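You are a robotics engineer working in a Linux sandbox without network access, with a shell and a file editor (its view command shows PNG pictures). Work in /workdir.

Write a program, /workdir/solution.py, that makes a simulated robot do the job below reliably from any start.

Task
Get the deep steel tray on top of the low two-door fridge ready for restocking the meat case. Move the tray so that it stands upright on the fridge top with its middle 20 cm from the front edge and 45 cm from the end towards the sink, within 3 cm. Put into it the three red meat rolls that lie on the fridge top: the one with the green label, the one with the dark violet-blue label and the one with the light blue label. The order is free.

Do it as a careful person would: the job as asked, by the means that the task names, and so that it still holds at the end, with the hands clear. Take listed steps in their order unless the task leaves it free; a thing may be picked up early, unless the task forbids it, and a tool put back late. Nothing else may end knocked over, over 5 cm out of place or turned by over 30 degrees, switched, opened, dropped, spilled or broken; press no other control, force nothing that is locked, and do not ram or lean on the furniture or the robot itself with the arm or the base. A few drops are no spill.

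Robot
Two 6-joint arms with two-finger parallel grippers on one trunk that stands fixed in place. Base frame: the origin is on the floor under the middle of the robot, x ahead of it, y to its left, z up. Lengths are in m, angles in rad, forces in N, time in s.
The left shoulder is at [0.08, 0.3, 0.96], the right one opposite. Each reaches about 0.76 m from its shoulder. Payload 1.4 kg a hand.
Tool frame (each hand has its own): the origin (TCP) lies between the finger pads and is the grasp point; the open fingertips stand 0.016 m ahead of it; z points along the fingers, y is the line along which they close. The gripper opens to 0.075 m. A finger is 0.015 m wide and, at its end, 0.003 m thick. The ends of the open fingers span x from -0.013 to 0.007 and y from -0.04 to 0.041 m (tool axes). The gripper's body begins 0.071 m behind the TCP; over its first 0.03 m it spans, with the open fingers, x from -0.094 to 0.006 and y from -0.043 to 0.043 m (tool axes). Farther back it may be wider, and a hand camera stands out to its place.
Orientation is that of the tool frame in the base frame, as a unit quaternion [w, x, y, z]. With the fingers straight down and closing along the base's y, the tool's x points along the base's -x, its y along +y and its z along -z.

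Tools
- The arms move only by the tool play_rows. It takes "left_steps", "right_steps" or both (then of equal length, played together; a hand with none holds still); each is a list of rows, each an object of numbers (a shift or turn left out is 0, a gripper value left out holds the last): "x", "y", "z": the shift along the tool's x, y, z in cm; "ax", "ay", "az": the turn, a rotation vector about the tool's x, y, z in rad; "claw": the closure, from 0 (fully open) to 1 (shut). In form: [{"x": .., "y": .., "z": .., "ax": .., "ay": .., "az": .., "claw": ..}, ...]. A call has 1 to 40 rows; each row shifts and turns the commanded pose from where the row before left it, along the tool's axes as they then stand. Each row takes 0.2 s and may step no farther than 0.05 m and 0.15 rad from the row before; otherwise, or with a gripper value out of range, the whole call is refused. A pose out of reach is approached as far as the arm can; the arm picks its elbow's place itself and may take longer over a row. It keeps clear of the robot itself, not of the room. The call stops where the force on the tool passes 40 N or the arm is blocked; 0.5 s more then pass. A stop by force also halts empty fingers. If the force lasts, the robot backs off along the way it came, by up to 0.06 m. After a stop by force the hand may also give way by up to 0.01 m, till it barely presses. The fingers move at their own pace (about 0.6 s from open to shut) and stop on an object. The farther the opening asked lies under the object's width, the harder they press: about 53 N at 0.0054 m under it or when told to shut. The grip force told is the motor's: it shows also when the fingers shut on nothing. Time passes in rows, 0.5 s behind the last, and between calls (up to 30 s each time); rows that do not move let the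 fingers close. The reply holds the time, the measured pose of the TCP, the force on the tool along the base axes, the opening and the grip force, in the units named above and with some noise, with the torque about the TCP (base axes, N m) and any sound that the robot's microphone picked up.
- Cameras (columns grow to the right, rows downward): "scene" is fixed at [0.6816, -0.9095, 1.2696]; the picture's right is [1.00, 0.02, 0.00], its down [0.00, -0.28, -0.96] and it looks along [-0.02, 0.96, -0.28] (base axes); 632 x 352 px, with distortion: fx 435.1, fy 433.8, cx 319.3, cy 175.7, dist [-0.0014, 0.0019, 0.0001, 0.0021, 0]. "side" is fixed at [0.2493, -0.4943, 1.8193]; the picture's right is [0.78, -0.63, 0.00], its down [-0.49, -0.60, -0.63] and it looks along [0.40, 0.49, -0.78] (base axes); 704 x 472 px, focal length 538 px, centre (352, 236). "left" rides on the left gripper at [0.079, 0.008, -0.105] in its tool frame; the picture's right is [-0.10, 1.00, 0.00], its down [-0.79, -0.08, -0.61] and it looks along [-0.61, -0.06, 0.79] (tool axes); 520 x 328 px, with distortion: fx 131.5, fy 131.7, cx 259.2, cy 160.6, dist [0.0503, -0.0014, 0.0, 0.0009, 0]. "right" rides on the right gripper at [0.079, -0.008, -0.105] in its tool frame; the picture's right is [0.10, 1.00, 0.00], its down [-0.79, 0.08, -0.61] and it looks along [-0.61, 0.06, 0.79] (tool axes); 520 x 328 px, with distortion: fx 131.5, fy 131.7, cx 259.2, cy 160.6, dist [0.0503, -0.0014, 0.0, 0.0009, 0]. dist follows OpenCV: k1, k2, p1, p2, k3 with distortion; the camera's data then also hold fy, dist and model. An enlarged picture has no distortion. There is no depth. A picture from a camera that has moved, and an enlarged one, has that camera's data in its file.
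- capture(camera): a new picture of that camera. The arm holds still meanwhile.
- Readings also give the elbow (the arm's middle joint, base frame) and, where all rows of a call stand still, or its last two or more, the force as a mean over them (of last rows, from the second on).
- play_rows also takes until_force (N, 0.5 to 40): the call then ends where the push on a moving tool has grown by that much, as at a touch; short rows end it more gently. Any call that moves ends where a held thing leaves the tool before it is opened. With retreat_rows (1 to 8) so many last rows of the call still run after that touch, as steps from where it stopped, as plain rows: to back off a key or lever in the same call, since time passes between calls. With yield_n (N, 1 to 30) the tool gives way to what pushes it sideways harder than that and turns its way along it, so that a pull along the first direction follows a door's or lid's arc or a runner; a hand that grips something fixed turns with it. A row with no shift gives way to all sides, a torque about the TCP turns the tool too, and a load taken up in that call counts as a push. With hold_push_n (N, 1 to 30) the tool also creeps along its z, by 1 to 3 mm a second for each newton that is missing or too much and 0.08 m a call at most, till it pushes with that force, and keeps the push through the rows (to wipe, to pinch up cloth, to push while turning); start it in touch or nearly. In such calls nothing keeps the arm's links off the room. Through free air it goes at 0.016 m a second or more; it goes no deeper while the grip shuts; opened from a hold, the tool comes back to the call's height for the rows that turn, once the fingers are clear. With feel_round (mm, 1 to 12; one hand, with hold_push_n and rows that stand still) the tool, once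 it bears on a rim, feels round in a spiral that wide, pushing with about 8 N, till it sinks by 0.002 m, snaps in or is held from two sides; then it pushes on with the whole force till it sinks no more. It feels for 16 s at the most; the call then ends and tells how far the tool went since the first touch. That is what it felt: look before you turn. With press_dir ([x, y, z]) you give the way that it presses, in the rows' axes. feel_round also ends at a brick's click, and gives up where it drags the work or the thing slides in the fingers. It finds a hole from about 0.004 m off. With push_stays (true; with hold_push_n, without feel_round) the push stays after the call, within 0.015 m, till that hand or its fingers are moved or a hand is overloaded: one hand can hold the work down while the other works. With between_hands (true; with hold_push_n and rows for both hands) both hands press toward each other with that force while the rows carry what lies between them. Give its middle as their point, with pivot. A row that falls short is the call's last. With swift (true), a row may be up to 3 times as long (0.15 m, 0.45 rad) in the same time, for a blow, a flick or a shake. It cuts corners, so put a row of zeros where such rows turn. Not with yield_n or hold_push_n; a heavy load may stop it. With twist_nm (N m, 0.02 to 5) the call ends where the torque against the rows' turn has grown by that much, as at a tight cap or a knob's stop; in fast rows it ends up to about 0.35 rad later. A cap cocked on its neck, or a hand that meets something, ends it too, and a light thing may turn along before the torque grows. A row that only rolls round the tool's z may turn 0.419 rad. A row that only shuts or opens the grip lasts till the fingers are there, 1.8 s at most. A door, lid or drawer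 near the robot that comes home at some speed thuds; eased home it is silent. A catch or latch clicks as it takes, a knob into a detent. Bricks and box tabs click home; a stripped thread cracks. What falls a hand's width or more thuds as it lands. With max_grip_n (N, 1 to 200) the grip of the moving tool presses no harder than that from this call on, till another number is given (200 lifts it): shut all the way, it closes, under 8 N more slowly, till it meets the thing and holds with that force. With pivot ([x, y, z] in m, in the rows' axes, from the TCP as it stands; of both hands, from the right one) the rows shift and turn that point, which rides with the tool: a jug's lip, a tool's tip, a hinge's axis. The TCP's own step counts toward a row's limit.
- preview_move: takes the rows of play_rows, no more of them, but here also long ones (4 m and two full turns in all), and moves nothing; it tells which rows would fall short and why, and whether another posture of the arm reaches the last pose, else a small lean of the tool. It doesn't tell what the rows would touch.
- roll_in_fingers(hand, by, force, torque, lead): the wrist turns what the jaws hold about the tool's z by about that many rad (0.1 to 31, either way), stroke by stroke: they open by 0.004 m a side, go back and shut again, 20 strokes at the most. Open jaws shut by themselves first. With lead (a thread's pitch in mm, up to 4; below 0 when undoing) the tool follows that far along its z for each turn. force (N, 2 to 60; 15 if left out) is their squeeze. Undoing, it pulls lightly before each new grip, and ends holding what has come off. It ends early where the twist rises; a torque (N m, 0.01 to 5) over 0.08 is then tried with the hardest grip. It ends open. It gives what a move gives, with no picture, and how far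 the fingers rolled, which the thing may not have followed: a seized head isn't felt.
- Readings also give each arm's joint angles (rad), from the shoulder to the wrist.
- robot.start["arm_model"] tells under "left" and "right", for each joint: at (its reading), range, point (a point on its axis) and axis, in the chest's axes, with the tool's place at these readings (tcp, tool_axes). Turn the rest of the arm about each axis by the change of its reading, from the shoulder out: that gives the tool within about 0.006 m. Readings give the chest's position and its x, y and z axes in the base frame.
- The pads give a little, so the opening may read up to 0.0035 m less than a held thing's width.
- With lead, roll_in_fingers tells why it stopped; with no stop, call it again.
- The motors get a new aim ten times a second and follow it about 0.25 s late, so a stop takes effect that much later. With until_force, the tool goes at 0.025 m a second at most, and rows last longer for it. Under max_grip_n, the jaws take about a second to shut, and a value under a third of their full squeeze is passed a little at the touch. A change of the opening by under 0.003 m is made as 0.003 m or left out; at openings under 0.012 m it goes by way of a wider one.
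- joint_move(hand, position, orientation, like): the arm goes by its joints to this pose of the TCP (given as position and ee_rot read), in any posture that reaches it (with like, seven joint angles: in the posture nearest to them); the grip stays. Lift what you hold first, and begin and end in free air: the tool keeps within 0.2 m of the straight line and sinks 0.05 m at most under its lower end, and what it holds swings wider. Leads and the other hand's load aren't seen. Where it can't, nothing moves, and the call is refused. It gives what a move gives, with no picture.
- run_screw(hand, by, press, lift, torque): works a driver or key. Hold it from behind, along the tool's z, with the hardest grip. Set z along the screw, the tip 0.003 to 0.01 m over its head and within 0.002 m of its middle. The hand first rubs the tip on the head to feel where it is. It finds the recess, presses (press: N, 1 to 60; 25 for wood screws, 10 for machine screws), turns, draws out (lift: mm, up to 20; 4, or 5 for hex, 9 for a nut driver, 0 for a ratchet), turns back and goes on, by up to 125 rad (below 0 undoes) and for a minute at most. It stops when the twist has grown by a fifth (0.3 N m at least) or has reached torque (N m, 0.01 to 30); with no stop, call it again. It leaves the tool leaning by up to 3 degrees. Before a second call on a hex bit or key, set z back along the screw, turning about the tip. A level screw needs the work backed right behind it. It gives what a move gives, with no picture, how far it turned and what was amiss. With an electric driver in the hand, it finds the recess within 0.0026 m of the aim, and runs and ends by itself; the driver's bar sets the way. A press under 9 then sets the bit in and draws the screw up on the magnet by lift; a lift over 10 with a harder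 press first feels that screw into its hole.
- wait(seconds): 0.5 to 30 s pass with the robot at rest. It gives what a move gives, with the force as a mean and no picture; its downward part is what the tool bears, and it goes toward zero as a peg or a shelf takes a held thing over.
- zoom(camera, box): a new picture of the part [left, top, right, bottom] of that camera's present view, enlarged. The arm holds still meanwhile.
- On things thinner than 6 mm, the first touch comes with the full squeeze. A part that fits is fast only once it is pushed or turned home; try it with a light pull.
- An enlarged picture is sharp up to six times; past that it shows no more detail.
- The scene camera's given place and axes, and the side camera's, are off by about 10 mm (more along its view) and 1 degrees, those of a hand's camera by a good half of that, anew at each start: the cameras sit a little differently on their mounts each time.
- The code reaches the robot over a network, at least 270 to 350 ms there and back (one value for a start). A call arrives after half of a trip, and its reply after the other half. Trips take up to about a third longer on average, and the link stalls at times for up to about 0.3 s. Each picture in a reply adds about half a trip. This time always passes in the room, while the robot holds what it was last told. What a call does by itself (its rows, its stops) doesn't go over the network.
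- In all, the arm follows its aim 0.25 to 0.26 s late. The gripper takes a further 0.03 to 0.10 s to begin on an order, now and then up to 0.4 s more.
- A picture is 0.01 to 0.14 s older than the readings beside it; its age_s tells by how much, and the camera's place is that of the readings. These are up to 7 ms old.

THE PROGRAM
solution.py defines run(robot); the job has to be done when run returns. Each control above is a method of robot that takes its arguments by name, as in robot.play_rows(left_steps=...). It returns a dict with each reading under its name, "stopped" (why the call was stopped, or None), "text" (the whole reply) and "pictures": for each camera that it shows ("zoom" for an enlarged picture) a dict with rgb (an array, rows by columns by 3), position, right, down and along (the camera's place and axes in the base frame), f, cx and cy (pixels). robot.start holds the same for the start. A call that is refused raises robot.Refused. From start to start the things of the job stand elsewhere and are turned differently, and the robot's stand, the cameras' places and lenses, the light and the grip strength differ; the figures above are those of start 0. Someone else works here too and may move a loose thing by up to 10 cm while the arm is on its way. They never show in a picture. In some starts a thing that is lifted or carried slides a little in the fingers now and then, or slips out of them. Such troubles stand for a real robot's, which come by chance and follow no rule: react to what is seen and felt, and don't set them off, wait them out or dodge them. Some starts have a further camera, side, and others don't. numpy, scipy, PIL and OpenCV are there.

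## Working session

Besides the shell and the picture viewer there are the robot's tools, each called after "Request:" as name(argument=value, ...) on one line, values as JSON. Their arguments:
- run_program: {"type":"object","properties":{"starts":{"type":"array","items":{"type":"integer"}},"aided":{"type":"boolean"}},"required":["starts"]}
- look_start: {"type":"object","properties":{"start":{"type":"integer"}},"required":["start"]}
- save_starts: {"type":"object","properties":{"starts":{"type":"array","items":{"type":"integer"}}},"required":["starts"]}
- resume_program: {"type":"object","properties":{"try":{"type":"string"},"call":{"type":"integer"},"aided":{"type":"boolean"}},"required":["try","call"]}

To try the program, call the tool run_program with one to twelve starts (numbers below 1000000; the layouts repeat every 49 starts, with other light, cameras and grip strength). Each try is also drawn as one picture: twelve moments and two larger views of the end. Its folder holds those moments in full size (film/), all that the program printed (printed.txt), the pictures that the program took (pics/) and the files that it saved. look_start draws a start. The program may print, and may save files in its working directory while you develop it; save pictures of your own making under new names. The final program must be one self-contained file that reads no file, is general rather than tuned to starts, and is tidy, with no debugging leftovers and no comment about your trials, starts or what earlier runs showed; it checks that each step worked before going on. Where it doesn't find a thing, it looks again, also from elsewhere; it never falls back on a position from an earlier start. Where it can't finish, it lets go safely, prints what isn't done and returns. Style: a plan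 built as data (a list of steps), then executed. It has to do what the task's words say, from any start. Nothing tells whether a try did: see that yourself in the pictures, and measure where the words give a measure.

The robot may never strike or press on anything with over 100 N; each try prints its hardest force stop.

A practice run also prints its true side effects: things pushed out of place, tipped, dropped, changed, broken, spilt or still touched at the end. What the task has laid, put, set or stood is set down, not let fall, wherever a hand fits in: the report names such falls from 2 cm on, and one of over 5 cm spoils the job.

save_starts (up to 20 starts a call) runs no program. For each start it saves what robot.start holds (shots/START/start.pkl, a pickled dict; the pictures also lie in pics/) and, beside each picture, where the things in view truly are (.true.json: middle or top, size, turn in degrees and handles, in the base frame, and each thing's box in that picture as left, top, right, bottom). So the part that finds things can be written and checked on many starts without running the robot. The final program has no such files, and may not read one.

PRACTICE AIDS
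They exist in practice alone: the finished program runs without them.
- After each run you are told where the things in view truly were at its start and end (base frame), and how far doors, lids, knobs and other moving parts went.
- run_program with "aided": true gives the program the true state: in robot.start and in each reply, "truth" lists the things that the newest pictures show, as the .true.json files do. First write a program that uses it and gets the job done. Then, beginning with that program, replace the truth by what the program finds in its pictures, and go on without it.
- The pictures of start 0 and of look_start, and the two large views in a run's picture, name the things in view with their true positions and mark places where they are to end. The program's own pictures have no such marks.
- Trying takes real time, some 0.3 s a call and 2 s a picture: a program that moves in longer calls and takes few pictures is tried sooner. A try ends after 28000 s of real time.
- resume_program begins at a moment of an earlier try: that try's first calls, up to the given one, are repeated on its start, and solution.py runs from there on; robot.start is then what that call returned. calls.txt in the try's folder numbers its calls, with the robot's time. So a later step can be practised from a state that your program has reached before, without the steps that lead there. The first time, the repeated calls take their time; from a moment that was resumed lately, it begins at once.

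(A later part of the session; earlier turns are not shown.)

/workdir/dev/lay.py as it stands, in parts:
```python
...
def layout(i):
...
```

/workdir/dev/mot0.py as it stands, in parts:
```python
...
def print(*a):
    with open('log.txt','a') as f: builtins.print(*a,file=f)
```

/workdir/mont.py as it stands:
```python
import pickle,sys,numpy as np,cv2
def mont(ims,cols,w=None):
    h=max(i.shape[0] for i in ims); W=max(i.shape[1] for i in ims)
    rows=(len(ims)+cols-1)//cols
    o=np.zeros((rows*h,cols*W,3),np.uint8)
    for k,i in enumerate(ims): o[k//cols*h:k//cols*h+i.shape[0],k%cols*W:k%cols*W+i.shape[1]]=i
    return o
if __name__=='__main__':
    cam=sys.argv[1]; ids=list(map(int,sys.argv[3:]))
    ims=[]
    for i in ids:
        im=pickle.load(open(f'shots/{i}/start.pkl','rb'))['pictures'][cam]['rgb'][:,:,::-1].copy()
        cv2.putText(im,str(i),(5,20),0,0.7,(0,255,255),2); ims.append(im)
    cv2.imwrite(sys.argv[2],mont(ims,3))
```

```bash
cd /workdir && cat src/b_vis.py src/c_scene.py
```

```text
# ---------------------------------------------------------------- seeing

def edge_samples(corners, spacing, contrast):
    """Rows of point, tangent and contrast (+1: brighter to the left, -1: darker, 0: either) along a polyline."""
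    rows = []
    for a, b in zip(corners[:-1], corners[1:]):
        count = max(1, round(norm(b - a) / spacing))
        rows += [[*(a + (k + 0.5) / count * (b - a)), *unit(b - a), contrast] for k in range(count)]
    return np.array(rows)


def outline(half, corner, height, spacing, contrast):
    """Edge samples anticlockwise round a rectangle with rounded corners."""
    corners = []
    for k, signs in enumerate([(1, 1), (-1, 1), (-1, -1), (1, -1)]):
        centre = np.r_[(half - corner) * signs, height]
        corners += [centre + corner * heading((k + part) * np.pi / 2) for part in ((0.25, 0.75) if corner else (0,))]
    return edge_samples(np.array(corners + corners[:1]), spacing, contrast)


def finger_edges():
    """The open fingers' outline as the hand camera sees it, in the tool frame."""
    outer = np.array([(0.006, 0.0392, 0.011), (0.006, 0.0513, -0.03), (0.006, 0.0639, -0.06)])
    inner = np.array([(-0.04, 0.0375, -0.035), (-0.005, 0.0375, 0.016)])
    return np.vstack([edge_samples(line * [1, side, 1], 0.005, side) for line in (outer, inner) for side in (1, -1)])


def hand_hulls(opening):
    """Convex parts of the hand that cover its camera's picture, in the tool frame."""
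    finger = np.array([(0.007, 0, 0.016), (-0.011, 0, 0.016), (0.007, 0.027, -0.058), (0.007, 0.032, -0.07),
                       (-0.04, 0, -0.035), (-0.04, 0.027, -0.075), (-0.09, 0, -0.065)]) + [0, opening / 2, 0]
    return [finger, finger * [1, -1, 1], np.array([(0.003, y, z) for y in (0.04, -0.04) for z in (-0.062, -0.12)])]


Skin = namedtuple("Skin", "points normals areas kinds")
RED, LABEL, PALE, BLACK = range(4)


def roll_skin(spacing):
    """Samples of a roll's surface with the kind of colour that its wrapper has there."""
    arc, angle = np.meshgrid(np.arange(-0.092 + spacing / 2, 0.092, spacing), np.arange(0, 2 * np.pi, spacing / ROLL_RADIUS))
    arc, angle = (arc + (angle / spacing * ROLL_RADIUS % 2 - 0.5) * spacing / 2).ravel(), wrap(angle).ravel()
    bend = np.sign(arc) * np.maximum(np.abs(arc) - ROLL_HALF, 0) / ROLL_RADIUS
    normals = np.stack([np.sin(bend), np.cos(bend) * np.sin(angle), np.cos(bend) * np.cos(angle)], 1)
    points = ROLL_RADIUS * normals + np.clip(arc, -ROLL_HALF, ROLL_HALF)[:, None] * [1, 0, 0]
    angle, on_label = np.degrees(angle), (np.abs(np.degrees(angle) + 6) < 82) & (np.abs(arc + 0.0085) < 0.041)
    logo = (arc < -0.028) & (np.abs(angle + 11) < 31)
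    kinds = np.select([(np.abs(arc) > 0.079) | ((np.abs(angle) > 122) & (np.abs(arc) > 0.045)),
                       (np.abs(angle - 2) > 103) | (np.abs(arc) > 0.074), ~on_label, (np.abs(arc + 0.0085) > 0.0325) | logo],
                      [BLACK, PALE, RED, PALE], LABEL)
    return Skin(*(np.float32(a) for a in (points, normals, np.cos(bend) * spacing ** 2)), kinds)


TOP_EDGES = np.vstack([outline(TOP_HALF - [0.004, 0.001], 0, 0, 0.03, 1),
                       edge_samples(np.array([(-TOP_HALF[0], y, -0.037) for y in (0.44, -0.44)]), 0.04, 0)])
TRAY_EDGES = np.vstack([outline(TRAY_HALF + 0.002, TRAY_CORNER, TRAY_HEIGHT, 0.02, 0),
                        outline(TRAY_HALF + 0.001 - FLANGE, TRAY_CORNER - FLANGE, TRAY_HEIGHT, 0.02, -1)])
COARSE_SKIN, FINE_SKIN = roll_skin(0.0115), roll_skin(0.0049)
DIRECTIONS = 24


class Picture:
    """One picture with its lens, its edges sorted by direction and its colour maps."""

    def __init__(self, data):
        self.rgb = np.asarray(data["rgb"])
        self.size = self.rgb.shape[1::-1]
        self.focal = np.float32([data["f"], data.get("fy", data["f"])])
        self.centre = np.float32([data["cx"], data["cy"]])
        self.dist = np.float32(np.zeros(5) if data.get("dist") is None else data["dist"])
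        self.clear = np.ones(self.rgb.shape[:2], np.uint8)
        self.edge_tables, self.colour_maps = None, {}

    def pixels(self, seen):
        """Pixels of points in the camera's frame; those behind it land outside the picture."""
        depth = np.maximum(seen[..., 2], 1e-3)
        x, y = seen[..., 0] / depth, seen[..., 1] / depth
        r2 = np.minimum(x * x + y * y, 9.0)
        k1, k2, p1, p2, _ = self.dist
        gain = 1 + r2 * (k1 + k2 * r2) + 2 * (p1 * y + p2 * x)
        return np.stack([x * gain + p2 * r2, y * gain + p1 * r2], -1) * self.focal + self.centre

    def rays(self, pixels):
        """Unit rays in the camera's frame."""
        rays = np.concatenate([(pixels - self.centre) / self.focal, np.ones_like(pixels[..., :1])], -1)
        for _ in range(12):
            rays[..., :2] += 0.7 * (pixels - self.pixels(rays)) / self.focal
        return unit(rays)

    def index(self, pixels):
        """Rows, columns, and whether the pixels are in the picture and not covered."""
        col, row = pixels[..., 0], pixels[..., 1]
        inside = (col > 1) & (row > 1) & (col < self.size[0] - 2) & (row < self.size[1] - 2)
        row, col = (np.where(inside, a + 0.5, 0).astype(np.int32) for a in (row, col))
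        return row, col, inside & (self.clear[row, col] > 0)

    def cover(self, seen):
        """Leave out what lies behind a convex body, given by points in the camera's frame."""
        hull = cv2.convexHull(np.int32(np.clip(self.pixels(seen), -3000, 3000)))
        cv2.fillConvexPoly(self.clear, hull, 0)
        cv2.polylines(self.clear, [hull], True, 0, int(self.focal[0] * 0.03) + 1)

    def edges(self):
        """Edge points, their weights, and for each direction and pixel the distance to and the number of the nearest one."""
        if self.edge_tables is None:
            grey = cv2.GaussianBlur(self.rgb.astype(np.float32).mean(2), (0, 0), 1.0)
            gx, gy = cv2.Sobel(grey, cv2.CV_32F, 1, 0) / 8, cv2.Sobel(grey, cv2.CV_32F, 0, 1) / 8
            strength = np.hypot(gx, gy)
            floor = max(0.8, 2.5 * np.percentile(strength[(grey >= np.percentile(grey, 30)) & (grey <= max(240, np.median(grey)))], 35))
            thin = cv2.Canny(np.int16(gx * 50), np.int16(gy * 50), floor * 50, floor * 100, L2gradient=True)
            row, col = np.nonzero(thin * self.clear)
            way = unit(np.stack([gx[row, col], gy[row, col]], 1))
            a, b, c = (map_coordinates(strength, [row + k * way[:, 1], col + k * way[:, 0]], order=1, mode="nearest") for k in (-1, 0, 1))
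            points = np.stack([col, row], 1) + way * np.clip((a - c) / np.minimum(2 * (a - 2 * b + c), -1e-3), -0.7, 0.7)[:, None]
            distance = np.full((DIRECTIONS, *grey.shape), 99.0, np.float32)
            nearest = np.zeros(distance.shape, np.int32)
            for k in range(DIRECTIONS):
                chosen = np.flatnonzero(np.abs(wrap(bearing(way) - k * 2 * np.pi / DIRECTIONS)) < 0.3)
                if len(chosen):
                    free = np.ones(grey.shape, np.uint8)
                    free[row[chosen], col[chosen]] = 0
                    distance[k], label = cv2.distanceTransformWithLabels(free, cv2.DIST_L2, 5, labelType=cv2.DIST_LABEL_PIXEL)
                    nearest[k] = chosen[label - 1]
            self.edge_tables = points, np.minimum(b / (4 * floor), 1) ** 0.7, distance, nearest
        return self.edge_tables

    def match(self, start, end, contrast, slack):
        """For model edges from start to end (pixels): how well a like edge fits, its number, and their visibility."""
        _, weights, distance, nearest = self.edges()
        row, col, visible = self.index(start)
        k = np.round((bearing(end - start) - np.pi / 2) * DIRECTIONS / (2 * np.pi)).astype(np.int32)
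        left, right = (k % DIRECTIONS, row, col), ((k + DIRECTIONS // 2) % DIRECTIONS, row, col)
        a, b = np.where(contrast >= 0, distance[left], 99), np.where(contrast <= 0, distance[right], 99)
        number = np.where(a <= b, nearest[left], nearest[right])
        reach = slack ** 2 * (0.7 + 0.06 * dot(end - start, end - start))
        return visible * weights[number] / (1 + np.minimum(a, b) ** 2 / reach), number, visible

    def colours(self, label):
        """For each kind of colour on the roll with this label: how much each pixel speaks for it (-1.5 to 1)."""
        if label not in self.colour_maps:
            rgb = cv2.GaussianBlur(self.rgb.astype(np.float32), (0, 0), 0.6) + 1
            level = rgb.max(2)
            plain = (level > 50) & (level < 245) & (rgb.min(2) > 0.65 * level)
            if plain.any():
                rgb /= np.median((rgb / rgb.mean(2, keepdims=True))[plain], 0)
            hue, saturation, value = cv2.split(cv2.cvtColor(rgb, cv2.COLOR_RGB2HSV))
            saturation *= value / (value + 15)
            shares = {name: np.clip((saturation / full - 0.4) / 0.6, 0, 1) * np.clip((32 - np.abs(wrap(hue - middle, 360))) / 12, 0, 1)
                      for name, (middle, full) in dict(LABELS, red=MEAT).items()}
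            red, own, coloured = shares["red"], shares[label], sum(shares.values())
            dark = np.clip(2.0 - 4.0 * value / np.percentile(value, 60), 0, 1) * np.maximum(1 - coloured, 0)
            maps = [2.5 * red - 1 - 0.5 * coloured, 2.3 * own - 0.4 - 0.9 * coloured, -0.5 * coloured, 0.6 * dark - 0.3 - 0.5 * coloured]
            self.colour_maps[label] = np.stack([cv2.GaussianBlur(m, (0, 0), 0.8) for m in maps])
        return self.colour_maps[label]


class View:
    """Pictures from one place of one camera, and the error of that place (shift, turn about a pivot)."""

    def __init__(self, pictures, position, axes, pivot, spread):
        self.pictures, self.position, self.axes, self.pivot = pictures, position, axes, pivot
        self.spread = np.repeat(spread, 3) if len(spread) == 2 else np.array(spread)
        self.error = np.zeros(6)

    def camera(self, error=None):
        """The camera's corrected position and axes (rows)."""
        error = self.error if error is None else error
        R = turn(error[..., 3:])
        return self.pivot + error[..., :3] + apply(R, self.position - self.pivot), self.axes @ flip(R)

    def seen(self, points, error=None):
        position, axes = self.camera(error)
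        return (points - position[..., None, :]) @ flip(axes)

    def cover(self, points):
        for picture in self.pictures:
            picture.cover(self.seen(points))

    def ends(self, model, pose, error=None):
        """Both ends of each model edge sample in the camera's frame."""
        return [self.seen(place(model[:, :3] + d * model[:, 3:6], pose), error) for d in (0.0, 0.005)]

    def support(self, model, pose, error=None, slack=1.5):
        """How many samples of the model lie on edges, and how many are in sight, summed over the pictures."""
        found = total = 0
        ends = self.ends(model, pose, error)
        for picture in self.pictures:
            fit, _, visible = picture.match(*map(picture.pixels, ends), model[:, 6], slack)
            found = found + fit.sum(-1)
            total = total + visible.sum(-1)
        return np.array([found, total])

    def register(self, models, poses, count=4500):
        """Find the error of this view from things whose poses are known. Returns the share of their edges that fit."""
        def support(error, slack):
            return sum(self.support(model, pose, error, slack) for model, pose in zip(models, poses))

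        def cost(error, slack):
            return 0.5 * norm(error / self.spread) ** 2 - support(error, slack)[0]

        first = self.spread * RANDOM.uniform(-1, 1, (count, 6)) * np.repeat([1.2, 2.5], 3)
        starts = [self.error] + [search(partial(cost, slack=4.0), part, self.spread, rounds=8, count=120)[0] for part in np.array_split(first, 3)]
        step = np.minimum(self.spread, np.repeat([0.008, 0.045], 3)) / 3
        self.error = search(partial(cost, slack=1.5), np.vstack([around(start, step, 100) for start in starts]), step, count=120)[0]
        found, total = support(self.error, 1.5)
        return found / max(total, sum(map(len, models)) / 3)

    def likeness(self, label, poses, skin, tray):
        """The solid angle in which rolls at these poses look as they should, and the solid angle in sight."""
        position, axes = self.camera()
        A, offset = roll_axes(poses), poses[:, :3] - position
        seen = skin.points @ np.float32(flip(axes @ A)) + np.float32(offset @ axes.T)[:, None]
        facing = np.float32(-apply(flip(A), offset)) @ skin.normals.T - dot(skin.points, skin.normals)
        angles = np.maximum(facing, 0) * skin.areas / dot(seen, seen) ** 1.5
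        if tray is not None:
            eye = np.float32(local(position, tray))
            rays = seen @ np.float32(axes @ turn(UP, tray[2]))
            rim = np.minimum((TRAY_HEIGHT - eye[2]) / np.minimum(rays[..., 2], -1e-3), 1)
            inside = [(np.abs(eye[0] + t * rays[..., 0]) < TRAY_HALF[0] - 0.01) & (np.abs(eye[1] + t * rays[..., 1]) < TRAY_HALF[1] - 0.01) for t in (1, rim)]
            angles = angles * (inside[0] == inside[1])
        found = total = 0
        for picture in self.pictures:
            row, col, visible = picture.index(picture.pixels(seen))
            found = found + (angles * visible * picture.colours(label)[skin.kinds, row, col]).sum(-1)
            total = total + (angles * visible).sum(-1)
        return np.array([found, total])

    def spots(self, label, height, count):
        """Places at this height where the pictures show the label's colour or red."""
        position, axes = self.camera()
        spots = []
        for picture in self.pictures:
            for kind in (LABEL, LABEL, RED):
                pixels = np.argwhere((picture.colours(label)[kind] > 0.2) & (picture.clear > 0))[:, ::-1]
                if len(pixels):
                    rays = picture.rays(RANDOM.choice(pixels, count).astype(float)) @ axes
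                    spots.append(position + rays * (height - position[2]) / np.minimum(rays[:, 2:], -1e-3))
        return np.vstack(spots + [np.zeros((0, 3))])


def adjust(views, models, poses, spreads, slacks=(3, 2, 2, 1.5, 1.5, 1.2, 1.2)):
    """Fit the poses of flat things and the views' errors to the edges together. Returns the poses."""
    count = len(models)
    state = np.concatenate([np.ravel(poses)] + [view.error for view in views])
    anchor = np.concatenate([np.ravel(poses), np.zeros(6 * len(views))])
    firmness = np.concatenate([np.ravel(spreads)] + [view.spread for view in views]) ** -2.0
    nudges = np.vstack([np.zeros(9), np.eye(9) * 1e-5])
    for slack in slacks:
        normal, pull = np.diag(firmness), firmness * (anchor - state)
        for v, view in enumerate(views):
            for m, model in enumerate(models):
                which = np.r_[3 * m:3 * m + 3, 3 * count + 6 * v:3 * count + 6 * v + 6]
                trial = state[which] + nudges
                for picture in view.pictures:
                    start, end = map(picture.pixels, view.ends(model, trial[:, :3], trial[:, 3:]))
                    fit, number, _ = picture.match(start[0], end[0], model[:, 6], slack)
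                    use = fit > 0.05
                    across = unit((end[0] - start[0])[use] + 1e-9)[:, ::-1] * [1, -1]
                    miss = dot(picture.edges()[0][number[use]] - start[0, use], across)
                    slope = dot(start[1:, use] - start[0, use], across) / 1e-5
                    weight = 0.5 * fit[use] ** 2 / (0.7 + 0.06 * dot(end[0] - start[0], end[0] - start[0])[use])
                    normal[np.ix_(which, which)] += (slope * weight) @ slope.T
                    pull[which] += slope @ (weight * miss)
        state = state + np.linalg.solve(normal, pull)
    for view, error in zip(views, state[3 * count:].reshape(-1, 6)):
        view.error = error
    return state[:3 * count].reshape(-1, 3)


def best_adjusted(views, models, trials, spreads):
    """Adjust from each trial's poses and errors, and keep the result that explains the edges best."""
    results = []
    for poses, errors in trials:
        for view, error in zip(views, errors):
            view.error = error
        poses = adjust(views, models, poses, spreads)
        merit = sum(view.support(model, pose)[0] for view in views for model, pose in zip(models, poses))
        results.append((merit - 0.5 * sum(norm(view.error / view.spread) ** 2 for view in views), poses, [view.error for view in views]))
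    _, poses, errors = max(results, key=lambda result: result[0])
    for view, error in zip(views, errors):
        view.error = error
    return poses


class Scene:
    """Where the fridge top, the tray and the rolls are believed to be."""

    def __init__(self):
        self.top, self.tray, self.rolls = None, None, {}

    def spot(self, offset):
        """The pose at an offset from the middle of the fridge top, square to it."""
        return np.r_[place(np.r_[offset, 0][None], self.top)[0, :2], self.top[2]]

    def in_tray(self, label):
        pose = self.rolls.get(label)
        return pose is not None and beyond(pose[:3], self.tray, TRAY_HALF) < -ROLL_RADIUS

    def clearance(self, points, radii, without=()):
        """How far spheres stay from the furniture, the tray's walls and the rolls, the least over the last axis."""
        gaps = [np.full(points.shape[:-1], 1.0)]
        if "top" not in without:
            beside = np.abs(local(points, self.top)[..., 1]) > TOP_HALF[1]
            gaps.append(points[..., 2] - TOP_HEIGHT - TRAY_FLOOR / 2 - 0.04 * beside)
        if "tray" not in without:
            above = points[..., 2] - TOP_HEIGHT - TRAY_HEIGHT
            aside = np.abs(beyond(points, self.tray, TRAY_HALF - FLANGE / 2) - 0.04 * np.minimum(above, 0)) - FLANGE / 2 + 0.04 * np.minimum(above, 0)
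            gaps.append(np.hypot(np.maximum(aside, 0), np.maximum(above, 0)) + np.minimum(np.maximum(aside, above), 0))
        for label, pose in self.rolls.items():
            if label not in without:
                axis, offset = roll_axes(pose)[:, 0], points - pose[:3]
                gaps.append(norm(offset - np.clip(offset @ axis, -0.058, 0.058)[..., None] * axis) - ROLL_RADIUS)
        return (np.min(gaps, 0) - radii).min(-1)

    def find_top(self, views):
        """Try a grid of places before the robot, letting each view's error take its best value for each."""
        grid = np.array([(x, y, 0) for x in np.arange(0.52, 0.92, 0.02) for y in np.arange(-0.3, 0.46, 0.02)])
        votes = sum(np.max([view.support(TOP_EDGES[::3], grid, error, 5.0)[0] for error in around(np.zeros(6), view.spread * 0.7, 40)], 0) for view in views)
        trials = []
        for _ in range(3):
            pose = grid[votes.argmax()]
            votes[norm(grid - pose) < 0.035] = 0
            for view in views:
                view.register([TOP_EDGES], [pose], 3000)
            trials.append(([pose], [view.error for view in views]))
        pose = best_adjusted(views, [TOP_EDGES], trials, [(0.05, 0.05, 0.01)])[0]
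        found, total = sum(view.support(TOP_EDGES, pose) for view in views)
        return pose if found > 0.35 * total else None

    def find_tray(self, views):
        def cost(poses):
            return -sum(view.support(TRAY_EDGES[::2], poses, None, 4.0)[0] for view in views)

        def refine(starts, count):
            trials = [([self.top, pose], [view.error for view in views]) for start in starts for pose in around(start, [0.008, 0.012, 0.03], count)]
            return best_adjusted(views, [TOP_EDGES, TRAY_EDGES], trials, [(1e-4, 1e-4, 1e-4), (0.05, 0.05, 0.3)])[1]

        room = np.r_[TOP_HALF - 0.08, np.pi / 2]
        first = self.top + RANDOM.uniform(-room, room, (6000, 3)) * np.where(RANDOM.random((6000, 1)) < 0.5, [1, 1, 0.1], 1)
        pose = refine([search(cost, part, [0.03, 0.03, 0.2], rounds=8, count=100)[0] for part in np.array_split(first, 3)], 3)
        for view in views:
            view.register([TOP_EDGES, TRAY_EDGES], [self.top, pose], 1500)
        pose = refine([pose], 8)
        found, total = max((view.support(TRAY_EDGES, pose) for view in views), key=lambda support: support[0])
        return np.r_[pose[:2], wrap(pose[2], np.pi)] if found > 0.4 * max(total, len(TRAY_EDGES) * 0.7) else None

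    def fit_roll(self, views, label, first, anchor, spread):
        """The roll's pose that suits the pictures best, beginning with the first samples, or None if it suits them ill."""
        whole = [len(view.pictures) * 0.0093 / norm(anchor[:3] - view.position) ** 2 for view in views]

        def cost(poses, skin):
            fit = sum(view.likeness(label, poses, skin, self.tray)[0] for view in views) / sum(whole)
            return 0.003 * norm((poses - anchor) / spread) ** 2 - fit

        step = np.minimum(spread, [0.02, 0.02, 0.02, 0.5, 0.3, 0.8])
        pose = search(partial(cost, skin=COARSE_SKIN), first, step, rounds=12, count=150)[0]
        pose = search(partial(cost, skin=FINE_SKIN), around(pose, step / 5, 80), step / 3, rounds=14, count=50, keep=10)[0]
        fits = [view.likeness(label, pose[None], FINE_SKIN, self.tray)[:, 0] for view in views]
        return pose if max(found / max(total, 0.4 * size) for (found, total), size in zip(fits, whole)) > 0.1 else None

    def find_roll(self, views, label, height_spread=0.004, pitch_spread=0.03):
        height = TOP_HEIGHT + ROLL_RADIUS
        spots = np.vstack([view.spots(label, height + 0.02, 500) for view in views])
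        spots = spots[beyond(spots, self.top, TOP_HALF) < 0.02][:, :2]
        if not len(spots):
            return None
        first = around(np.r_[0, 0, height, 0, 0, 0], [0.02, 0.02, height_spread, 9, pitch_spread, 0.8], 2000)
        first[:, :2] += RANDOM.choice(spots, len(first))
        if label in self.rolls:
            first[:500] = around(self.rolls[label], [0.01, 0.01, height_spread, 0.1, pitch_spread, 0.5], 500)
        anchor = np.r_[np.median(spots, 0), height, 0, 0, 0]
        return self.fit_roll(views, label, first, anchor, np.array([9, 9, height_spread, 99, pitch_spread, 9]))

    def update(self, views):
        """Find the tray and the rolls in the views. Returns the names of what isn't found."""
        views = [view for view in views if view.register([TOP_EDGES], [self.top]) > 0.3]
        tray = self.find_tray(views) if views else None
        if tray is None:
            return ["the tray"]
        self.tray = tray
        found = {label: self.find_roll(views, label) for label in LABELS}
        self.rolls = {label: pose for label, pose in found.items() if pose is not None}
        return [f"the roll with the {label} label" for label in LABELS if label not in self.rolls]
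```

```bash
cd /workdir && cat src/d_arm.py; cat dev/mot0.py dev/lay.py dev/t1.py dev/m.py
```

```text
# ---------------------------------------------------------------- moving

# Points on a finger's outside (x, y beyond the pad, z) and spheres round the rest of the hand (x, y, z, radius).
FINGER_POINTS = np.array([(x, y, z) for y, z, back in [(0.002, 0.015, -0.011), (0.005, 0, -0.02), (0.009, -0.015, -0.028),
                          (0.014, -0.03, -0.037), (0.02, -0.045, -0.045), (0.026, -0.06, -0.045), (0.029, -0.073, -0.045)] for x in (0.005, back)])
HAND_SPHERES = np.array([(x, y, -0.085, 0.02) for x in (-0.008, -0.044, -0.08) for y in (-0.029, 0.029)]
                        + [(-0.044, 0, -0.13, 0.04), (0.04, 0, -0.12, 0.012), (0.088, 0, -0.117, 0.022)])
LINK_RADIUS = 0.045

# Joint angles of the left arm (the right one mirrors them) from which its camera overlooks the fridge top.
LOOKOUTS = np.array([(-0.15, -0.19, 0.70, 1.68, 0.47, 0.94), (0.87, -0.21, 1.28, 1.68, -0.90, -1.90), (-0.70, -0.10, 0.90, 1.65, 0.60, 1.80)])


def hold_axes(yaw, pitch, bank):
    """Tool axes for gripping across a level line with this heading, pitched along it and banked round it."""
    along, across = heading(yaw), heading(np.asarray(yaw) + np.pi / 2)
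    pitch, bank = np.asarray(pitch, float)[..., None], np.asarray(bank, float)[..., None]
    down = np.sin(bank) * across - np.cos(bank) * UP
    z = np.cos(pitch) * down + np.sin(pitch) * along
    x = np.sin(pitch) * down - np.cos(pitch) * along
    return np.stack([x, np.cross(z, x), z], -1)


def camera_of(data):
    return np.array(data["position"], float), np.array([data["right"], data["down"], data["along"]], float)


def angle_between(A, B):
    return Rotation.from_matrix(A.T @ B).magnitude()


class Arm:
    """One arm with its hand camera. Poses are a position and a matrix of tool axes in the base frame."""

    def __init__(self, robot, side, scene):
        self.robot, self.side, self.scene = robot, side, scene
        self.mirror = 1 if side == "left" else -1
        self.kinematics = Kinematics(robot.start["arm_model"][side], np.array(robot.start["chest position"]))
        self.reading = robot.start
        self.command = self.read_pose()
        self.error = np.zeros(6)    # true pose minus read pose near the present posture
        self.mount = None           # shift of the camera from its given place, in the tool frame
        self.load = None

    def read_pose(self):
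        return np.array(self.reading[f"{self.side}_position"]), Rotation.from_quat(np.roll(self.reading[f"{self.side}_ee_rot"], -1)).as_matrix()

    def pose(self):
        p, R = self.read_pose()
        return p + self.error[:3], turn(self.error[3:]) @ R

    def as_read(self, p, R):
        return p - self.error[:3], turn(-self.error[3:]) @ R

    def opening(self):
        return self.reading[f"{self.side}_grip_width"]

    def outward(self, p):
        return unit((p - self.kinematics.base) * [1, 1, 0])

    def clearance(self, p, R, opening, without=(), joints=None):
        finger = FINGER_POINTS + [0, opening / 2, 0]
        points = p[..., None, :] + np.vstack([finger, finger * [1, -1, 1], HAND_SPHERES[:, :3]]) @ flip(R)
        radii = np.r_[np.full(2 * len(finger), 0.002), HAND_SPHERES[:, 3]]
        if joints is not None:
            links = np.concatenate([joints, (joints[..., :1, :] + 2 * joints[..., 1:2, :]) / 3], -2)
            points, radii = np.concatenate([points, links], -2), np.r_[radii, np.full(4, LINK_RADIUS)]
        return self.scene.clearance(points, radii, without)

    def margins(self, p, R, opening, without=()):
        """For tool poses: the spare reach or joint travel, and the clearance of hand and arm (m)."""
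        q, reach, travel = self.kinematics.inverse(*self.as_read(p, R))
        return np.minimum(reach, 0.1 * travel), self.clearance(p, R, opening, without, self.kinematics.forward(q)[2])

    def play(self, rows, **options):
        for first in range(0, len(rows), 40):
            self.reading = self.robot.play_rows(**{f"{self.side}_steps": rows[first:first + 40]}, **options)
            if self.reading["stopped"] or "out of reach" in self.reading["text"]:
                self.command = self.read_pose()
                raise Trouble(f"the {self.side} arm was stopped: {self.reading['stopped'] or 'out of reach'}")

    def glide(self, poses, pace, opening=None):
        """Command the tool through read poses in straight lines, pace metres a row."""
        (p, R), rows = self.command, []
        for next_p, next_R in poses:
            twist = Rotation.from_matrix(R.T @ next_R).as_rotvec()
            count = int(max(norm(next_p - p) / pace, norm(twist) / min(0.14, 5 * pace))) + 1
            for _ in range(count):
                rows.append(dict(zip(("x", "y", "z", "ax", "ay", "az"), np.r_[100 * R.T @ (next_p - p), twist].astype(float) / count)))
                R = R @ turn(twist / count)
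            p = next_p
        if opening is not None:
            rows[0]["claw"] = 1 - opening / FULL_OPENING
        self.command = p, R
        self.play([{key: float(value) for key, value in row.items()} for row in rows])

    def reachable(self, p, R):
        """The pose, drawn in towards the shoulder as far as the arm's length demands."""
        for _ in range(20):
            _, reach, travel = self.kinematics.inverse(p, R)
            if reach > 0.0005:
                break
            p = p - (0.001 - reach) * self.outward(p)
        return p, R

    def shift(self, step, pace=0.012):
        self.glide([self.reachable(self.command[0] + step, self.command[1])], pace)

    def settle(self, p, R, tries=2, pace=0.012):
        """Bring the tool to a true pose nearby, making up for the arm's sag and friction."""
        for _ in range(tries):
            now_p, now_R = self.pose()
            if norm(p - now_p) > 0.003 or angle_between(now_R, R) > 0.03:
                self.glide([self.reachable(self.command[0] + p - now_p, R @ now_R.T @ self.command[1])], pace)

    def travel(self, goal, opening=None):
        """Go by the joints to a posture, raising the shoulder on the way as far as the things below demand."""
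        start = self.kinematics.inverse(*self.command)[0]
        routes = []
        for lifts in [(a, b) for a in (0, 0.12, 0.25, 0.4) for b in (0, 0.12, 0.25, 0.4)] if self.scene.tray is not None else [(0, 0)]:
            corners = [start, start - np.eye(6)[1] * lifts[0], goal - np.eye(6)[1] * lifts[1], goal]
            q = np.vstack([np.linspace(a, b, int(np.ceil(np.abs(b - a).max() / 0.06)) + 1)[1:] for a, b in zip(corners, corners[1:])] + [goal])
            p, R, joints = self.kinematics.forward(q)
            gap = 1.0
            if self.scene.tray is not None:
                without = [self.load.label] if self.load else []
                gap = self.clearance(p, R, FULL_OPENING, without, joints)
                if self.load:
                    gap = np.minimum(gap, self.scene.clearance(self.load.points(p, R), ROLL_RADIUS + 0.015, without))
                gap = np.minimum(gap + np.maximum(0.03 - np.minimum(norm(p - p[0]), norm(p - p[-1])), 0), 0.03).min()
            routes.append((gap - 0.01 * sum(lifts), p, R))
        _, p, R = max(routes, key=lambda route: route[0])
        keep = np.r_[np.arange(1, len(p) - 1, 2), len(p) - 1]
        self.glide(list(zip(p[keep], R[keep])), 0.03 if self.load else 0.045, opening)

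    def go(self, p, R, opening=None):
        """Bring the tool to a true pose anywhere."""
        sag = 0.015 * UP if self.load else 0
        self.travel(self.kinematics.inverse(*self.reachable(*self.as_read(p + sag, R)))[0], opening)
        self.settle(p, R, tries=1, pace=0.02)

    def grip(self, force):
        self.play([{"claw": 1.0}], max_grip_n=force)
        self.play([{}])

    def open(self, opening=FULL_OPENING):
        self.play([{"claw": 1 - opening / FULL_OPENING}])
        self.load = None

    def calibrate(self):
        """Learn from the open fingers' outline how the camera sits on its mount."""
        data = self.robot.capture(camera=self.side)["pictures"][self.side]
        (p, R), (position, axes) = self.read_pose(), camera_of(data)
        position = R.T @ (position - p) + TOP_HEIGHT * UP
        view = View([Picture(data)], position, axes @ R, position, (0.004, 0.001))
        self.mount = view.error[:3] if view.register([finger_edges()], [np.zeros(3)]) > 0.5 else np.zeros(3)

    def look(self, detail=None):
        """The view of the hand camera, with an enlarged picture round a point of detail."""
        data = self.robot.capture(camera=self.side)["pictures"][self.side]
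        (p, R), (position, axes) = self.read_pose(), camera_of(data)
        view = View([Picture(data)], position + R @ self.mount, axes, p, (0.007, 0.045))
        if detail is not None:
            half = np.array(view.pictures[0].size) / 4.5
            middle = np.clip(view.pictures[0].pixels(view.seen(detail[None]))[0], half, view.pictures[0].size - half)
            box = np.r_[middle - half, middle + half].astype(int).tolist()
            view.pictures.append(Picture(self.robot.zoom(camera=self.side, box=box)["pictures"]["zoom"]))
        for hull in hand_hulls(self.opening()):
            view.cover(p + hull @ R.T)
        return view


def hold_axes(yaw, pitch, bank):
    u, n = heading(yaw), heading(np.asarray(yaw) + np.pi / 2)
    pitch, bank = np.asarray(pitch, float)[..., None], np.asarray(bank, float)[..., None]
    down = np.sin(bank) * n - np.cos(bank) * UP
    z = np.cos(pitch) * down + np.sin(pitch) * u
    x = np.sin(pitch) * down - np.cos(pitch) * u
    return np.stack([x, np.cross(z, x), z], -1)

class Arm:
    def __init__(s, robot, h):
        s.robot, s.h, s.r = robot, h, robot.start
        s.K = Kinematics(robot.start['arm_model'][h], np.array(robot.start['chest position'])) if 'arm_model' in robot.start else None
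    def pose(s):
        w,x,y,z = s.r[s.h+'_ee_rot']
        return np.array(s.r[s.h+'_position']), Rotation.from_quat([x,y,z,w]).as_matrix()
    def play(s, rows, **k):
        for i in range(0,len(rows),40):
            s.r = s.robot.play_rows(**{s.h+'_steps': rows[i:i+40]}, **k)
            for l in s.r['text'].split('\n'):
                if not l.startswith(('left_','right_','chest','clock')) and 'joints allow' not in l: print('   !',l)
            if s.r['stopped']: print('   stopped',s.r['stopped']); break
        return s.r
    def follow(s, poses, step=0.03, rot=0.12, **k):
        p,R = s.pose(); rows=[]
        for P,Q in poses:
            rv = Rotation.from_matrix(R.T@Q).as_rotvec()
            n = int(max(1,np.ceil(max(np.linalg.norm(P-p)/step, np.linalg.norm(rv)/rot))))
            d=(P-p)/n
            for i in range(n):
                t=R.T@d*100
                rows.append(dict(zip(('x','y','z','ax','ay','az'),map(float,[*t,*(rv/n)]))))
                R=R@Rotation.from_rotvec(rv/n).as_matrix()
            p=P
        return s.play(rows,**k)
    def swing(s,P,Q,**k):
        q0=s.K.inverse(*s.pose())[0]; q1,sp,tr=s.K.inverse(P,Q)
        if sp<0 or tr<0: print('   infeasible',sp,tr,q1)
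        n=int(np.abs(q1-q0).max()/0.07)+1
        ps,Rs,_=s.K.forward(q0+(q1-q0)*np.linspace(0,1,n+1)[1:,None])
        return s.follow(list(zip(ps,Rs)),step=0.045,rot=0.14,**k)
    def line(s,P,Q=None,**k):
        return s.follow([(np.array(P,float),s.pose()[1] if Q is None else Q)],**k)
    def claw(s,c,**k): return s.play([{'claw':c}],**k)
    def say(s,tag,P=None,Q=None):
        p,R=s.pose(); r=s.r; h=s.h
        e='' if P is None else f' err {np.round((p-P)*1000,1)} {np.degrees(Rotation.from_matrix(R@Q.T).as_rotvec()).round(1)}'
        print(f"{tag} t={r['clock']} p={p}{e} F={r[h+'_contact_force']} w={r[h+'_grip_width']} g={r[h+'_grip_force']}")
def truth(robot,show=True):
    r=robot.capture(camera='side'); T={}
    for t in r['truth']:
        n=t['name']
        k='tray' if 'pan' in n else 'green' if 'lean' in n else 'violet' if 'sirloin' in n else 'blue' if 'round' in n else 'top' if 'top' in n else None
        if k: T[k]=t
    if show: print('     ',' '.join(f"{k}:{t['centre']},{t['yaw']},{t['tilt']}" for k,t in T.items() if k in SHOW))
    return T
D=np.radians
SHOW=("blue",)
import builtins
def print(*a):
    with open('log.txt','a') as f: builtins.print(*a,file=f)
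import pickle,json,glob,numpy as np
def layout(i):
    T={}
    for f in glob.glob(f'/workdir/shots/{i}/pics/*.true.json'):
        for t in json.load(open(f))['things']:
            n=t['name']
            k='tray' if 'pan' in n else 'green' if 'lean' in n else 'violet' if 'sirloin' in n else 'blue' if 'round' in n else 'top' if 'top' in n else 'ldoor' if 'left b' in n else 'rdoor' if 'right b' in n else None
            if k: T[k]=t
    if 'top' not in T:
        d=T.get('ldoor'); 
        if d: c=[d['pivot'][0]+0.35,d['pivot'][1]-0.447,0.87]
        else: d=T['rdoor']; c=[d['pivot'][0]+0.35,d['pivot'][1]+0.447,0.87]
        T['top']=dict(top=c)
    return T
def start(i): return pickle.load(open(f'/workdir/shots/{i}/start.pkl','rb'))
import sys,glob,pickle,time; sys.path.insert(0,'/workdir/dev');sys.path.insert(0,'/workdir')
from lay import *
from mont import mont
for f in('a_geo','b_vis','c_scene'): exec(compile(open(f'/workdir/src/{f}.py').read(),f,'exec'))
np.set_printoptions(precision=1,suppress=True,linewidth=170)
NAME={'green':'green','violet-blue':'violet','light blue':'blue'}
def pose(r,h):
    w,x,y,z=r[h+'_ee_rot'];return np.array(r[h+'_position']),Rotation.from_quat([x,y,z,w]).as_matrix()
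def cam(d): return np.array(d['position']),np.array([d['right'],d['down'],d['along']])
def mount(d,p,R):
    c,A=cam(d);c=R.T@(c-p)+TOP_HEIGHT*UP;v=View([Picture(d)],c,A@R,c,(0.004,0.001));s=v.register([finger_edges()],[np.zeros(3)]);return v.error[:3],s
def view(ds,p,R,off,opening):
    c,A=cam(ds[0]);v=View([Picture(d) for d in ds],c+R@off,A,p,(0.006,0.045))
    for H in hand_hulls(opening): v.cover(p+H@R.T)
    return v
def draw(view,pic,S,k=2):
    im=pic.rgb[:,:,::-1].copy();im[pic.clear==0]=im[pic.clear==0]//2+[60,0,0]
    im=cv2.resize(im,None,fx=k,fy=k,interpolation=cv2.INTER_CUBIC)
    dot_=lambda u,c:cv2.circle(im,tuple(((u+0.5)*k*16-8).astype(int).tolist()),14,c,-1,cv2.LINE_AA,4)
    for m,p in((TOP_EDGES,S.top),(TRAY_EDGES,S.tray)):
        if p is None: continue
        a,b=map(pic.pixels,view.ends(m,np.array(p)));d,_,vis=pic.match(a,b,m[:,6],1.5)
        for u,dd,v in zip(a,d,vis):
            if v: dot_(u,(0,255,0) if dd>.5 else (0,200,255) if dd>.25 else (0,0,255))
    for l,p in S.rolls.items():
        X=FINE_SKIN.points@roll_axes(p).T+p[:3];u=pic.pixels(view.seen(X)).clip(-3000,3000)
        cv2.polylines(im,[cv2.convexHull(((u+.5)*k*16-8).astype(np.int32))],True,(0,255,255),1,cv2.LINE_AA,4)
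        for s in(-.0515,.0305):
            for a in np.radians(np.arange(-90,91,15)):
                n=roll_axes(p)@[0,np.sin(a),np.cos(a)];x=p[:3]+roll_axes(p)[:,0]*s+n*ROLL_RADIUS
                if n@(view.position-x)>0: dot_(pic.pixels(view.seen(x[None]))[0].clip(-999,999),(255,0,255))
    return im
def one(d,kinds):
    i=int(d.split('start')[1]);T=layout(i);o=pickle.load(open(d+'/data.pkl','rb'));V=[];t=time.time();ms=''
    for h in('left','right'):
        off,s=mount(o[h]['open'],*pose(o[h]['r0'],h));ms+=f'{s:.2f} '
        V.append(view([o[h][k] for k in kinds],*pose(o[h]['r'],h),off,0))
    F=[View([Picture(d)],*cam(d),cam(d)[0],(.01,.015)) for c,d in start(i)['pictures'].items() if c in sys.argv[2].split(',')]
    S=Scene();S.top=S.find_top(V+F);miss=S.update(V);t=time.time()-t
    e=S.top-[*T['top']['top'][:2],0];sh=lambda p:(local(np.r_[p[:2],0],S.top)[:2]+T['top']['top'][:2])
    s=f"{i:2d} {t:.0f}s {miss} {ms} top{e*[1e3,1e3,57]} "+' '.join('%.2f'%np.divide(*v.support(TOP_EDGES,S.top)) for v in V)
    if S.tray is not None: s+=f" tray{(sh(S.tray)-T['tray']['centre'][:2])*1e3}{np.degrees(S.tray[2]-S.top[2]):.1f} "+' '.join('%.2f'%np.divide(*v.support(TRAY_EDGES,S.tray)) for v in V)
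    for l,p in S.rolls.items(): s+=f" {l[0]}{np.r_[(sh(p)-T[NAME[l]]['centre'][:2])*1e3,np.degrees(wrap(p[3]-np.radians(T[NAME[l]]['yaw']),np.pi)),np.degrees(p[5])].round().astype(int)}{np.divide(*sum(v.likeness(l,p[None],FINE_SKIN,S.tray)[:,0] for v in V)):.2f}"
    print(s,flush=True)
    cv2.imwrite(f'/tmp/v{i}.png',mont([draw(v,v.pictures[-1],S) for v in V],2))
if __name__=='__main__':
    from multiprocessing import Pool
    cv2.setNumThreads(1)
    Pool(2).starmap(one,[(d,sys.argv[1].split(',')) for d in sorted(glob.glob('/workdir/runs/011_*'))])
import sys,cv2,numpy as np
sys.path.insert(0,'/workdir')
from mont import mont
cols=int(sys.argv[2]); sc=float(sys.argv[3])
ims=[cv2.imread(f) for f in sys.argv[4:]]
ims=[cv2.resize(i,None,fx=sc,fy=sc,interpolation=cv2.INTER_AREA if sc<1 else cv2.INTER_CUBIC) if sc!=1 else i for i in ims]
cv2.imwrite(sys.argv[1],mont(ims,cols))
```

```bash
cd /workdir && cat dev/e5.py dev/e6.py; ls runs; python3 - <<'E'
import sys; sys.path.insert(0,'dev')
from lay import *
for i in range(49):
    T=layout(i)
    print(i,'top',np.round(T['top']['top'][:2],2),'tray',np.round(T['tray']['centre'][:2],2),*[f"{k[0]}{np.round(T[k]['centre'][:2],2)}{T[k]['yaw']:.0f}" for k in('violet','green','blue') if k in T])
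print(layout(0))
E
```

```text
def proj(p,X):
    d=np.asarray(X)-p['position']; z=d@p['along']
    xy=np.stack([d@p['right']/z,d@p['down']/z],-1)
    return xy*p['f']+[p['cx'],p['cy']]
def run(robot):
    import pickle
    R=Arm(robot,'right');T=truth(robot);sc=robot.start['pictures']['scene'];out=[]
    R.line([*R.pose()[0][:2],1.02])
    c=np.array(T['violet']['centre']);yaw=wrap(D(T['violet']['yaw']),np.pi)
    Q=hold_axes(yaw,0,0)
    R.swing(c+[0,0,.08],Q);R.line(c+[0,0,.05],Q);R.line(c,Q);R.line(c,Q);R.claw(1,max_grip_n=30);R.say('grip');R.line(c+[0,0,.1],Q)
    for b in (-20,-55,-80):
        P=np.array([.55,-.45,1.1+(-b-20)*.002]);Q=hold_axes(0,D(10),D(b))
        R.swing(P,Q);R.say('show',P,Q)
        u=proj(sc,R.pose()[0]);z=robot.zoom(camera='scene',box=[int(u[0]-110),int(u[1]-62),int(u[0]+110),int(u[1]+62)])
        out.append((R.pose(),z['pictures']['zoom'],z['truth']))
    P=np.array([.55,-.45,1.25]);Q=hold_axes(D(-10),D(10),D(-105))
    R.swing(P,Q);R.say('show',P,Q)
    u=proj(sc,R.pose()[0]);z=robot.zoom(camera='scene',box=[int(u[0]-110),int(u[1]-62),int(u[0]+110),int(u[1]+62)])
    out.append((R.pose(),z['pictures']['zoom'],z['truth']))
    pickle.dump(out,open('data.pkl','wb'))
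def proj(p,X):
    d=np.asarray(X)-p['position']; z=d@p['along']
    xy=np.stack([d@p['right']/z,d@p['down']/z],-1); r2=(xy**2).sum(-1,keepdims=True)
    k=p.get('dist',[0,0]);xy=xy*(1+k[0]*r2+k[1]*r2*r2)
    return xy*[p['f'],p.get('fy',p['f'])]+[p['cx'],p['cy']]
def run(robot):
    import pickle
    out={}
    for h,sg in (('left',1),('right',-1)):
        a=Arm(robot,h);a.line([*a.pose()[0][:2],1.02])
        P,Q,_=a.K.forward(np.array([-0.15*sg,-0.19,0.7,1.68,0.47*sg,0.94*sg]));a.swing(P,Q);a.line(P,Q);a.say(h,P,Q)
        o={'r0':a.r,'open':robot.capture(camera=h)['pictures'][h]};a.claw(1,max_grip_n=10);o['r']=a.r
        p=o['wide']=robot.capture(camera=h)['pictures'][h]
        X=[[x,y,z] for x in(.33,.88) for y in((-.05,.48) if sg>0 else(-.4,.1)) for z in[.95 if sg>0 else .9]]
        u=proj(p,X);b=np.r_[u.min(0),u.max(0)].clip(0,[520,328,520,328]).astype(int).tolist();print(b)
        o['zoom']=robot.zoom(camera=h,box=b)['pictures']['zoom'];out[h]=o
    pickle.dump(out,open('data.pkl','wb'))
004_start0
005_start0
006_start0
007_start11
007_start14
007_start35
008_start14
008_start35
009_start0
009_start1
009_start14
009_start2
009_start20
009_start39
009_start4
009_start43
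009_start45
009_start52
009_start57
009_start6
010_start0
011_start16
011_start22
011_start23
011_start26
011_start3
011_start32
011_start37
011_start40
011_start44
011_start46
011_start48
011_start8
0 top [0.7  0.13] tray [0.63 0.28] v[ 0.4  -0.13]99 g[ 0.56 -0.25]-55 b[ 0.75 -0.15]-13
1 top [0.7  0.13] tray [0.65 0.2 ] v[ 0.37 -0.09]-90 g[ 0.48 -0.13]-87 b[ 0.73 -0.22]-115
2 top [0.7  0.03] tray [0.52 0.27] v[ 0.37 -0.19]-90 g[ 0.48 -0.25]71 b[ 0.72 -0.24]172
3 top [0.7  0.13] tray [0.6  0.25] v[ 0.43 -0.12]51 g[ 0.63 -0.19]-98 b[ 0.76 -0.22]46
4 top [0.7  0.08] tray [0.73 0.1 ] v[ 0.47 -0.08]-157 g[ 0.61 -0.26]108 b[ 0.8  -0.18]-6
5 top [0.7  0.13] tray [0.59 0.35] v[ 0.43 -0.2 ]-167 g[ 0.6 -0.2]-105 b[ 0.84 -0.22]9
6 top [0.75 0.08] tray [0.73 0.17] v[ 0.45 -0.12]97 g[ 0.55 -0.24]90 b[ 0.77 -0.24]-111
7 top [0.65 0.08] tray [0.57 0.21] v[ 0.39 -0.12]-59 g[ 0.48 -0.31]161 b[ 0.75 -0.2 ]-123
8 top [0.65 0.08] tray [0.66 0.26] v[ 0.45 -0.1 ]72 g[ 0.53 -0.3 ]-129 b[ 0.82 -0.22]-118
9 top [0.65 0.08] tray [0.56 0.21] v[ 0.41 -0.06]52 g[ 0.53 -0.27]3 b[ 0.78 -0.26]-4
10 top [0.75 0.13] tray [0.57 0.32] v[ 0.49 -0.05]143 g[ 0.61 -0.26]52 b[ 0.8  -0.24]-38
11 top [0.7  0.08] tray [0.69 0.19] v[ 0.52 -0.06]-180 g[ 0.57 -0.29]56 b[ 0.83 -0.19]-62
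12 top [0.65 0.13] tray [0.66 0.24] v[ 0.39 -0.23]168 g[ 0.54 -0.24]82 b[ 0.78 -0.22]16
13 top [0.65 0.13] tray [0.58 0.19] v[ 0.53 -0.06]4 g[ 0.47 -0.25]10 b[ 0.73 -0.15]139
14 top [0.7  0.13] tray [0.53 0.31] v[ 0.46 -0.1 ]139 g[ 0.63 -0.18]67 b[ 0.84 -0.2 ]-172
15 top [0.7  0.13] tray [0.65 0.29] v[ 0.51 -0.05]-140 g[ 0.56 -0.26]145 b[ 0.76 -0.19]-77
16 top [0.65 0.13] tray [0.66 0.23] v[ 0.4  -0.09]-121 g[ 0.6  -0.21]97 b[ 0.76 -0.06]-70
17 top [0.7  0.13] tray [0.65 0.2 ] v[ 0.37 -0.12]-89 g[ 0.48 -0.13]103 b[ 0.72 -0.22]137
18 top [0.7  0.08] tray [0.65 0.23] v[ 0.56 -0.11]162 g[ 0.58 -0.3 ]-103 b[ 0.77 -0.24]-149
19 top [0.65 0.08] tray [0.59 0.22] v[ 0.36 -0.08]-3 g[ 0.47 -0.27]-88 b[ 0.7  -0.28]94
20 top [0.65 0.08] tray [0.61 0.18] v[ 0.38 -0.09]-25 g[ 0.57 -0.33]-1 b[ 0.72 -0.14]93
21 top [0.7  0.13] tray [0.73 0.19] v[ 0.41 -0.13]67 g[ 0.6  -0.19]-83 b[ 0.77 -0.16]59
22 top [ 0.65 -0.02] tray [0.64 0.14] v[ 0.37 -0.17]119 g[ 0.52 -0.31]-85 b[ 0.79 -0.28]-23
23 top [0.65 0.18] tray [0.51 0.31] v[ 0.32 -0.15]95 g[ 0.49 -0.2 ]61 b[ 0.71 -0.18]-53
24 top [0.7  0.13] tray [0.53 0.27] v[ 0.42 -0.11]135 g[ 0.6  -0.22]-101 b[ 0.82 -0.23]114
25 top [0.7  0.13] tray [0.51 0.21] v[ 0.39 -0.1 ]79 g[ 0.53 -0.13]65 b[ 0.7  -0.21]-153
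26 top [0.75 0.18] tray [0.67 0.21] v[0.44 0.06]76 g[ 0.51 -0.14]95 b[ 0.81 -0.1 ]-107
27 top [0.65 0.13] tray [0.64 0.28] v[ 0.4  -0.11]7 g[ 0.64 -0.24]-174 b[ 0.8 -0.1]57
28 top [0.75 0.08] tray [0.74 0.27] v[ 0.52 -0.03]-5 g[ 0.51 -0.21]40 b[ 0.81 -0.17]-151
29 top [0.7  0.13] tray [0.55 0.32] v[ 0.42 -0.16]81 g[ 0.52 -0.21]88 b[ 0.67 -0.19]113
30 top [0.7  0.13] tray [0.47 0.27] v[ 0.44 -0.01]-89 g[ 0.5  -0.25]-62 b[ 0.71 -0.18]-5
31 top [0.7  0.13] tray [0.64 0.29] v[ 0.43 -0.09]93 g[ 0.56 -0.21]91 b[ 0.71 -0.28]172
32 top [0.7  0.13] tray [0.71 0.27] v[ 0.41 -0.16]102 g[ 0.58 -0.11]20 b[ 0.8  -0.19]-155
33 top [0.7  0.13] tray [0.62 0.29] v[ 0.48 -0.06]-89 g[ 0.48 -0.25]-168 b[ 0.64 -0.16]120
34 top [0.65 0.08] tray [0.68 0.25] v[ 0.53 -0.05]-164 g[ 0.55 -0.22]-71 b[ 0.78 -0.18]58
35 top [0.75 0.08] tray [0.68 0.26] v[ 0.48 -0.11]-133 g[ 0.62 -0.31]40 b[ 0.82 -0.3 ]-83
36 top [0.7  0.13] tray [0.74 0.27] v[ 0.42 -0.04]70 g[ 0.52 -0.19]-10 b[ 0.75 -0.23]117
37 top [ 0.65 -0.02] tray [0.48 0.21] v[ 0.34 -0.18]-104 g[ 0.6 -0.4]161 b[ 0.8  -0.36]16
38 top [0.7  0.08] tray [0.7  0.14] v[ 0.58 -0.08]-177 g[ 0.6  -0.26]95 b[ 0.76 -0.27]-163
39 top [0.65 0.18] tray [0.62 0.17] v[ 0.39 -0.09]111 g[ 0.56 -0.12]-63 b[ 0.79 -0.08]-161
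40 top [0.7  0.08] tray [0.7  0.15] v[ 0.48 -0.05]108 g[ 0.52 -0.27]88 b[ 0.79 -0.27]-142
41 top [0.7  0.13] tray [0.61 0.21] v[ 0.38 -0.09]-90 g[ 0.48 -0.19]-86 b[ 0.66 -0.13]-31
42 top [0.65 0.08] tray [0.51 0.23] v[ 0.45 -0.04]-136 g[ 0.57 -0.25]48 b[ 0.8  -0.17]-57
43 top [ 0.65 -0.02] tray [0.53 0.22] v[ 0.37 -0.11]156 g[ 0.57 -0.28]163 b[ 0.76 -0.3 ]-59
44 top [0.75 0.18] tray [0.72 0.21] v[0.46 0.04]-4 g[ 0.6 -0.2]-169 b[ 0.81 -0.13]15
45 top [0.65 0.08] tray [0.54 0.22] v[ 0.32 -0.18]87 g[ 0.43 -0.2 ]88 b[ 0.62 -0.18]23
46 top [0.7  0.13] tray [0.45 0.21] v[ 0.56 -0.05]-33 g[ 0.52 -0.24]3 b[ 0.72 -0.25]-170
47 top [0.7  0.08] tray [0.53 0.18] v[ 0.47 -0.14]113 g[ 0.61 -0.22]-117 b[ 0.78 -0.19]-103
48 top [0.65 0.13] tray [0.58 0.16] v[ 0.36 -0.19]38 g[ 0.55 -0.19]-70 b[ 0.76 -0.16]-126
{'tray': {'name': 'steel pan', 'centre': [0.627, 0.284, 0.92], 'size': [0.325, 0.265, 0.1], 'yaw': -90.0, 'tilt': 0, 'foot_top_z': [0.87, 0.97], 'box': [139, 261, 389, 335]}, 'top': {'name': 'bench fridge top', 'top': [0.698, 0.13, 0.87], 'size': [0.888, 0.684], 'yaw': -90.0}, 'green': {'name': 'one-pound lean beef roll', 'centre': [0.56, -0.253, 0.901], 'size': [0.166, 0.063, 0.062], 'yaw': -55.0, 'tilt': 0, 'foot_top_z': [0.87, 0.931], 'box': [-40, 259, 20, 317]}, 'violet': {'name': 'one-pound ground sirloin roll', 'centre': [0.404, -0.126, 0.901], 'size': [0.166, 0.063, 0.062], 'yaw': 99.0, 'tilt': 0, 'foot_top_z': [0.87, 0.931], 'box': [-36, 215, 14, 268]}, 'blue': {'name': 'one-pound ground round roll', 'centre': [0.753, -0.152, 0.901], 'size': [0.166, 0.063, 0.062], 'yaw': -13.0, 'tilt': 0, 'foot_top_z': [0.87, 0.931], 'box': [75, 280, 133, 328]}, 'ldoor': {'name': 'left bench fridge door', 'centre': [0.37, 0.353, 0.546], 'handles': [[0.298, 0.178, 0.67]], 'moves': 'turns', 'axis':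 [0.0, 0.0, -1.0], 'pivot': [0.348, 0.577, 0.545], 'now': 0.0, 'shut_open': [0.0, 105.0], 'box': [155, 83, 478, 168]}, 'rdoor': {'name': 'right bench fridge door', 'centre': [0.37, -0.093, 0.546], 'handles': [[0.298, 0.082, 0.67]], 'moves': 'turns', 'axis': [0.0, 0.0, 1.0], 'pivot': [0.348, -0.317, 0.545], 'now': 0.0, 'shut_open': [0.0, 105.0], 'box': [-33, 85, 227, 178]}}
```

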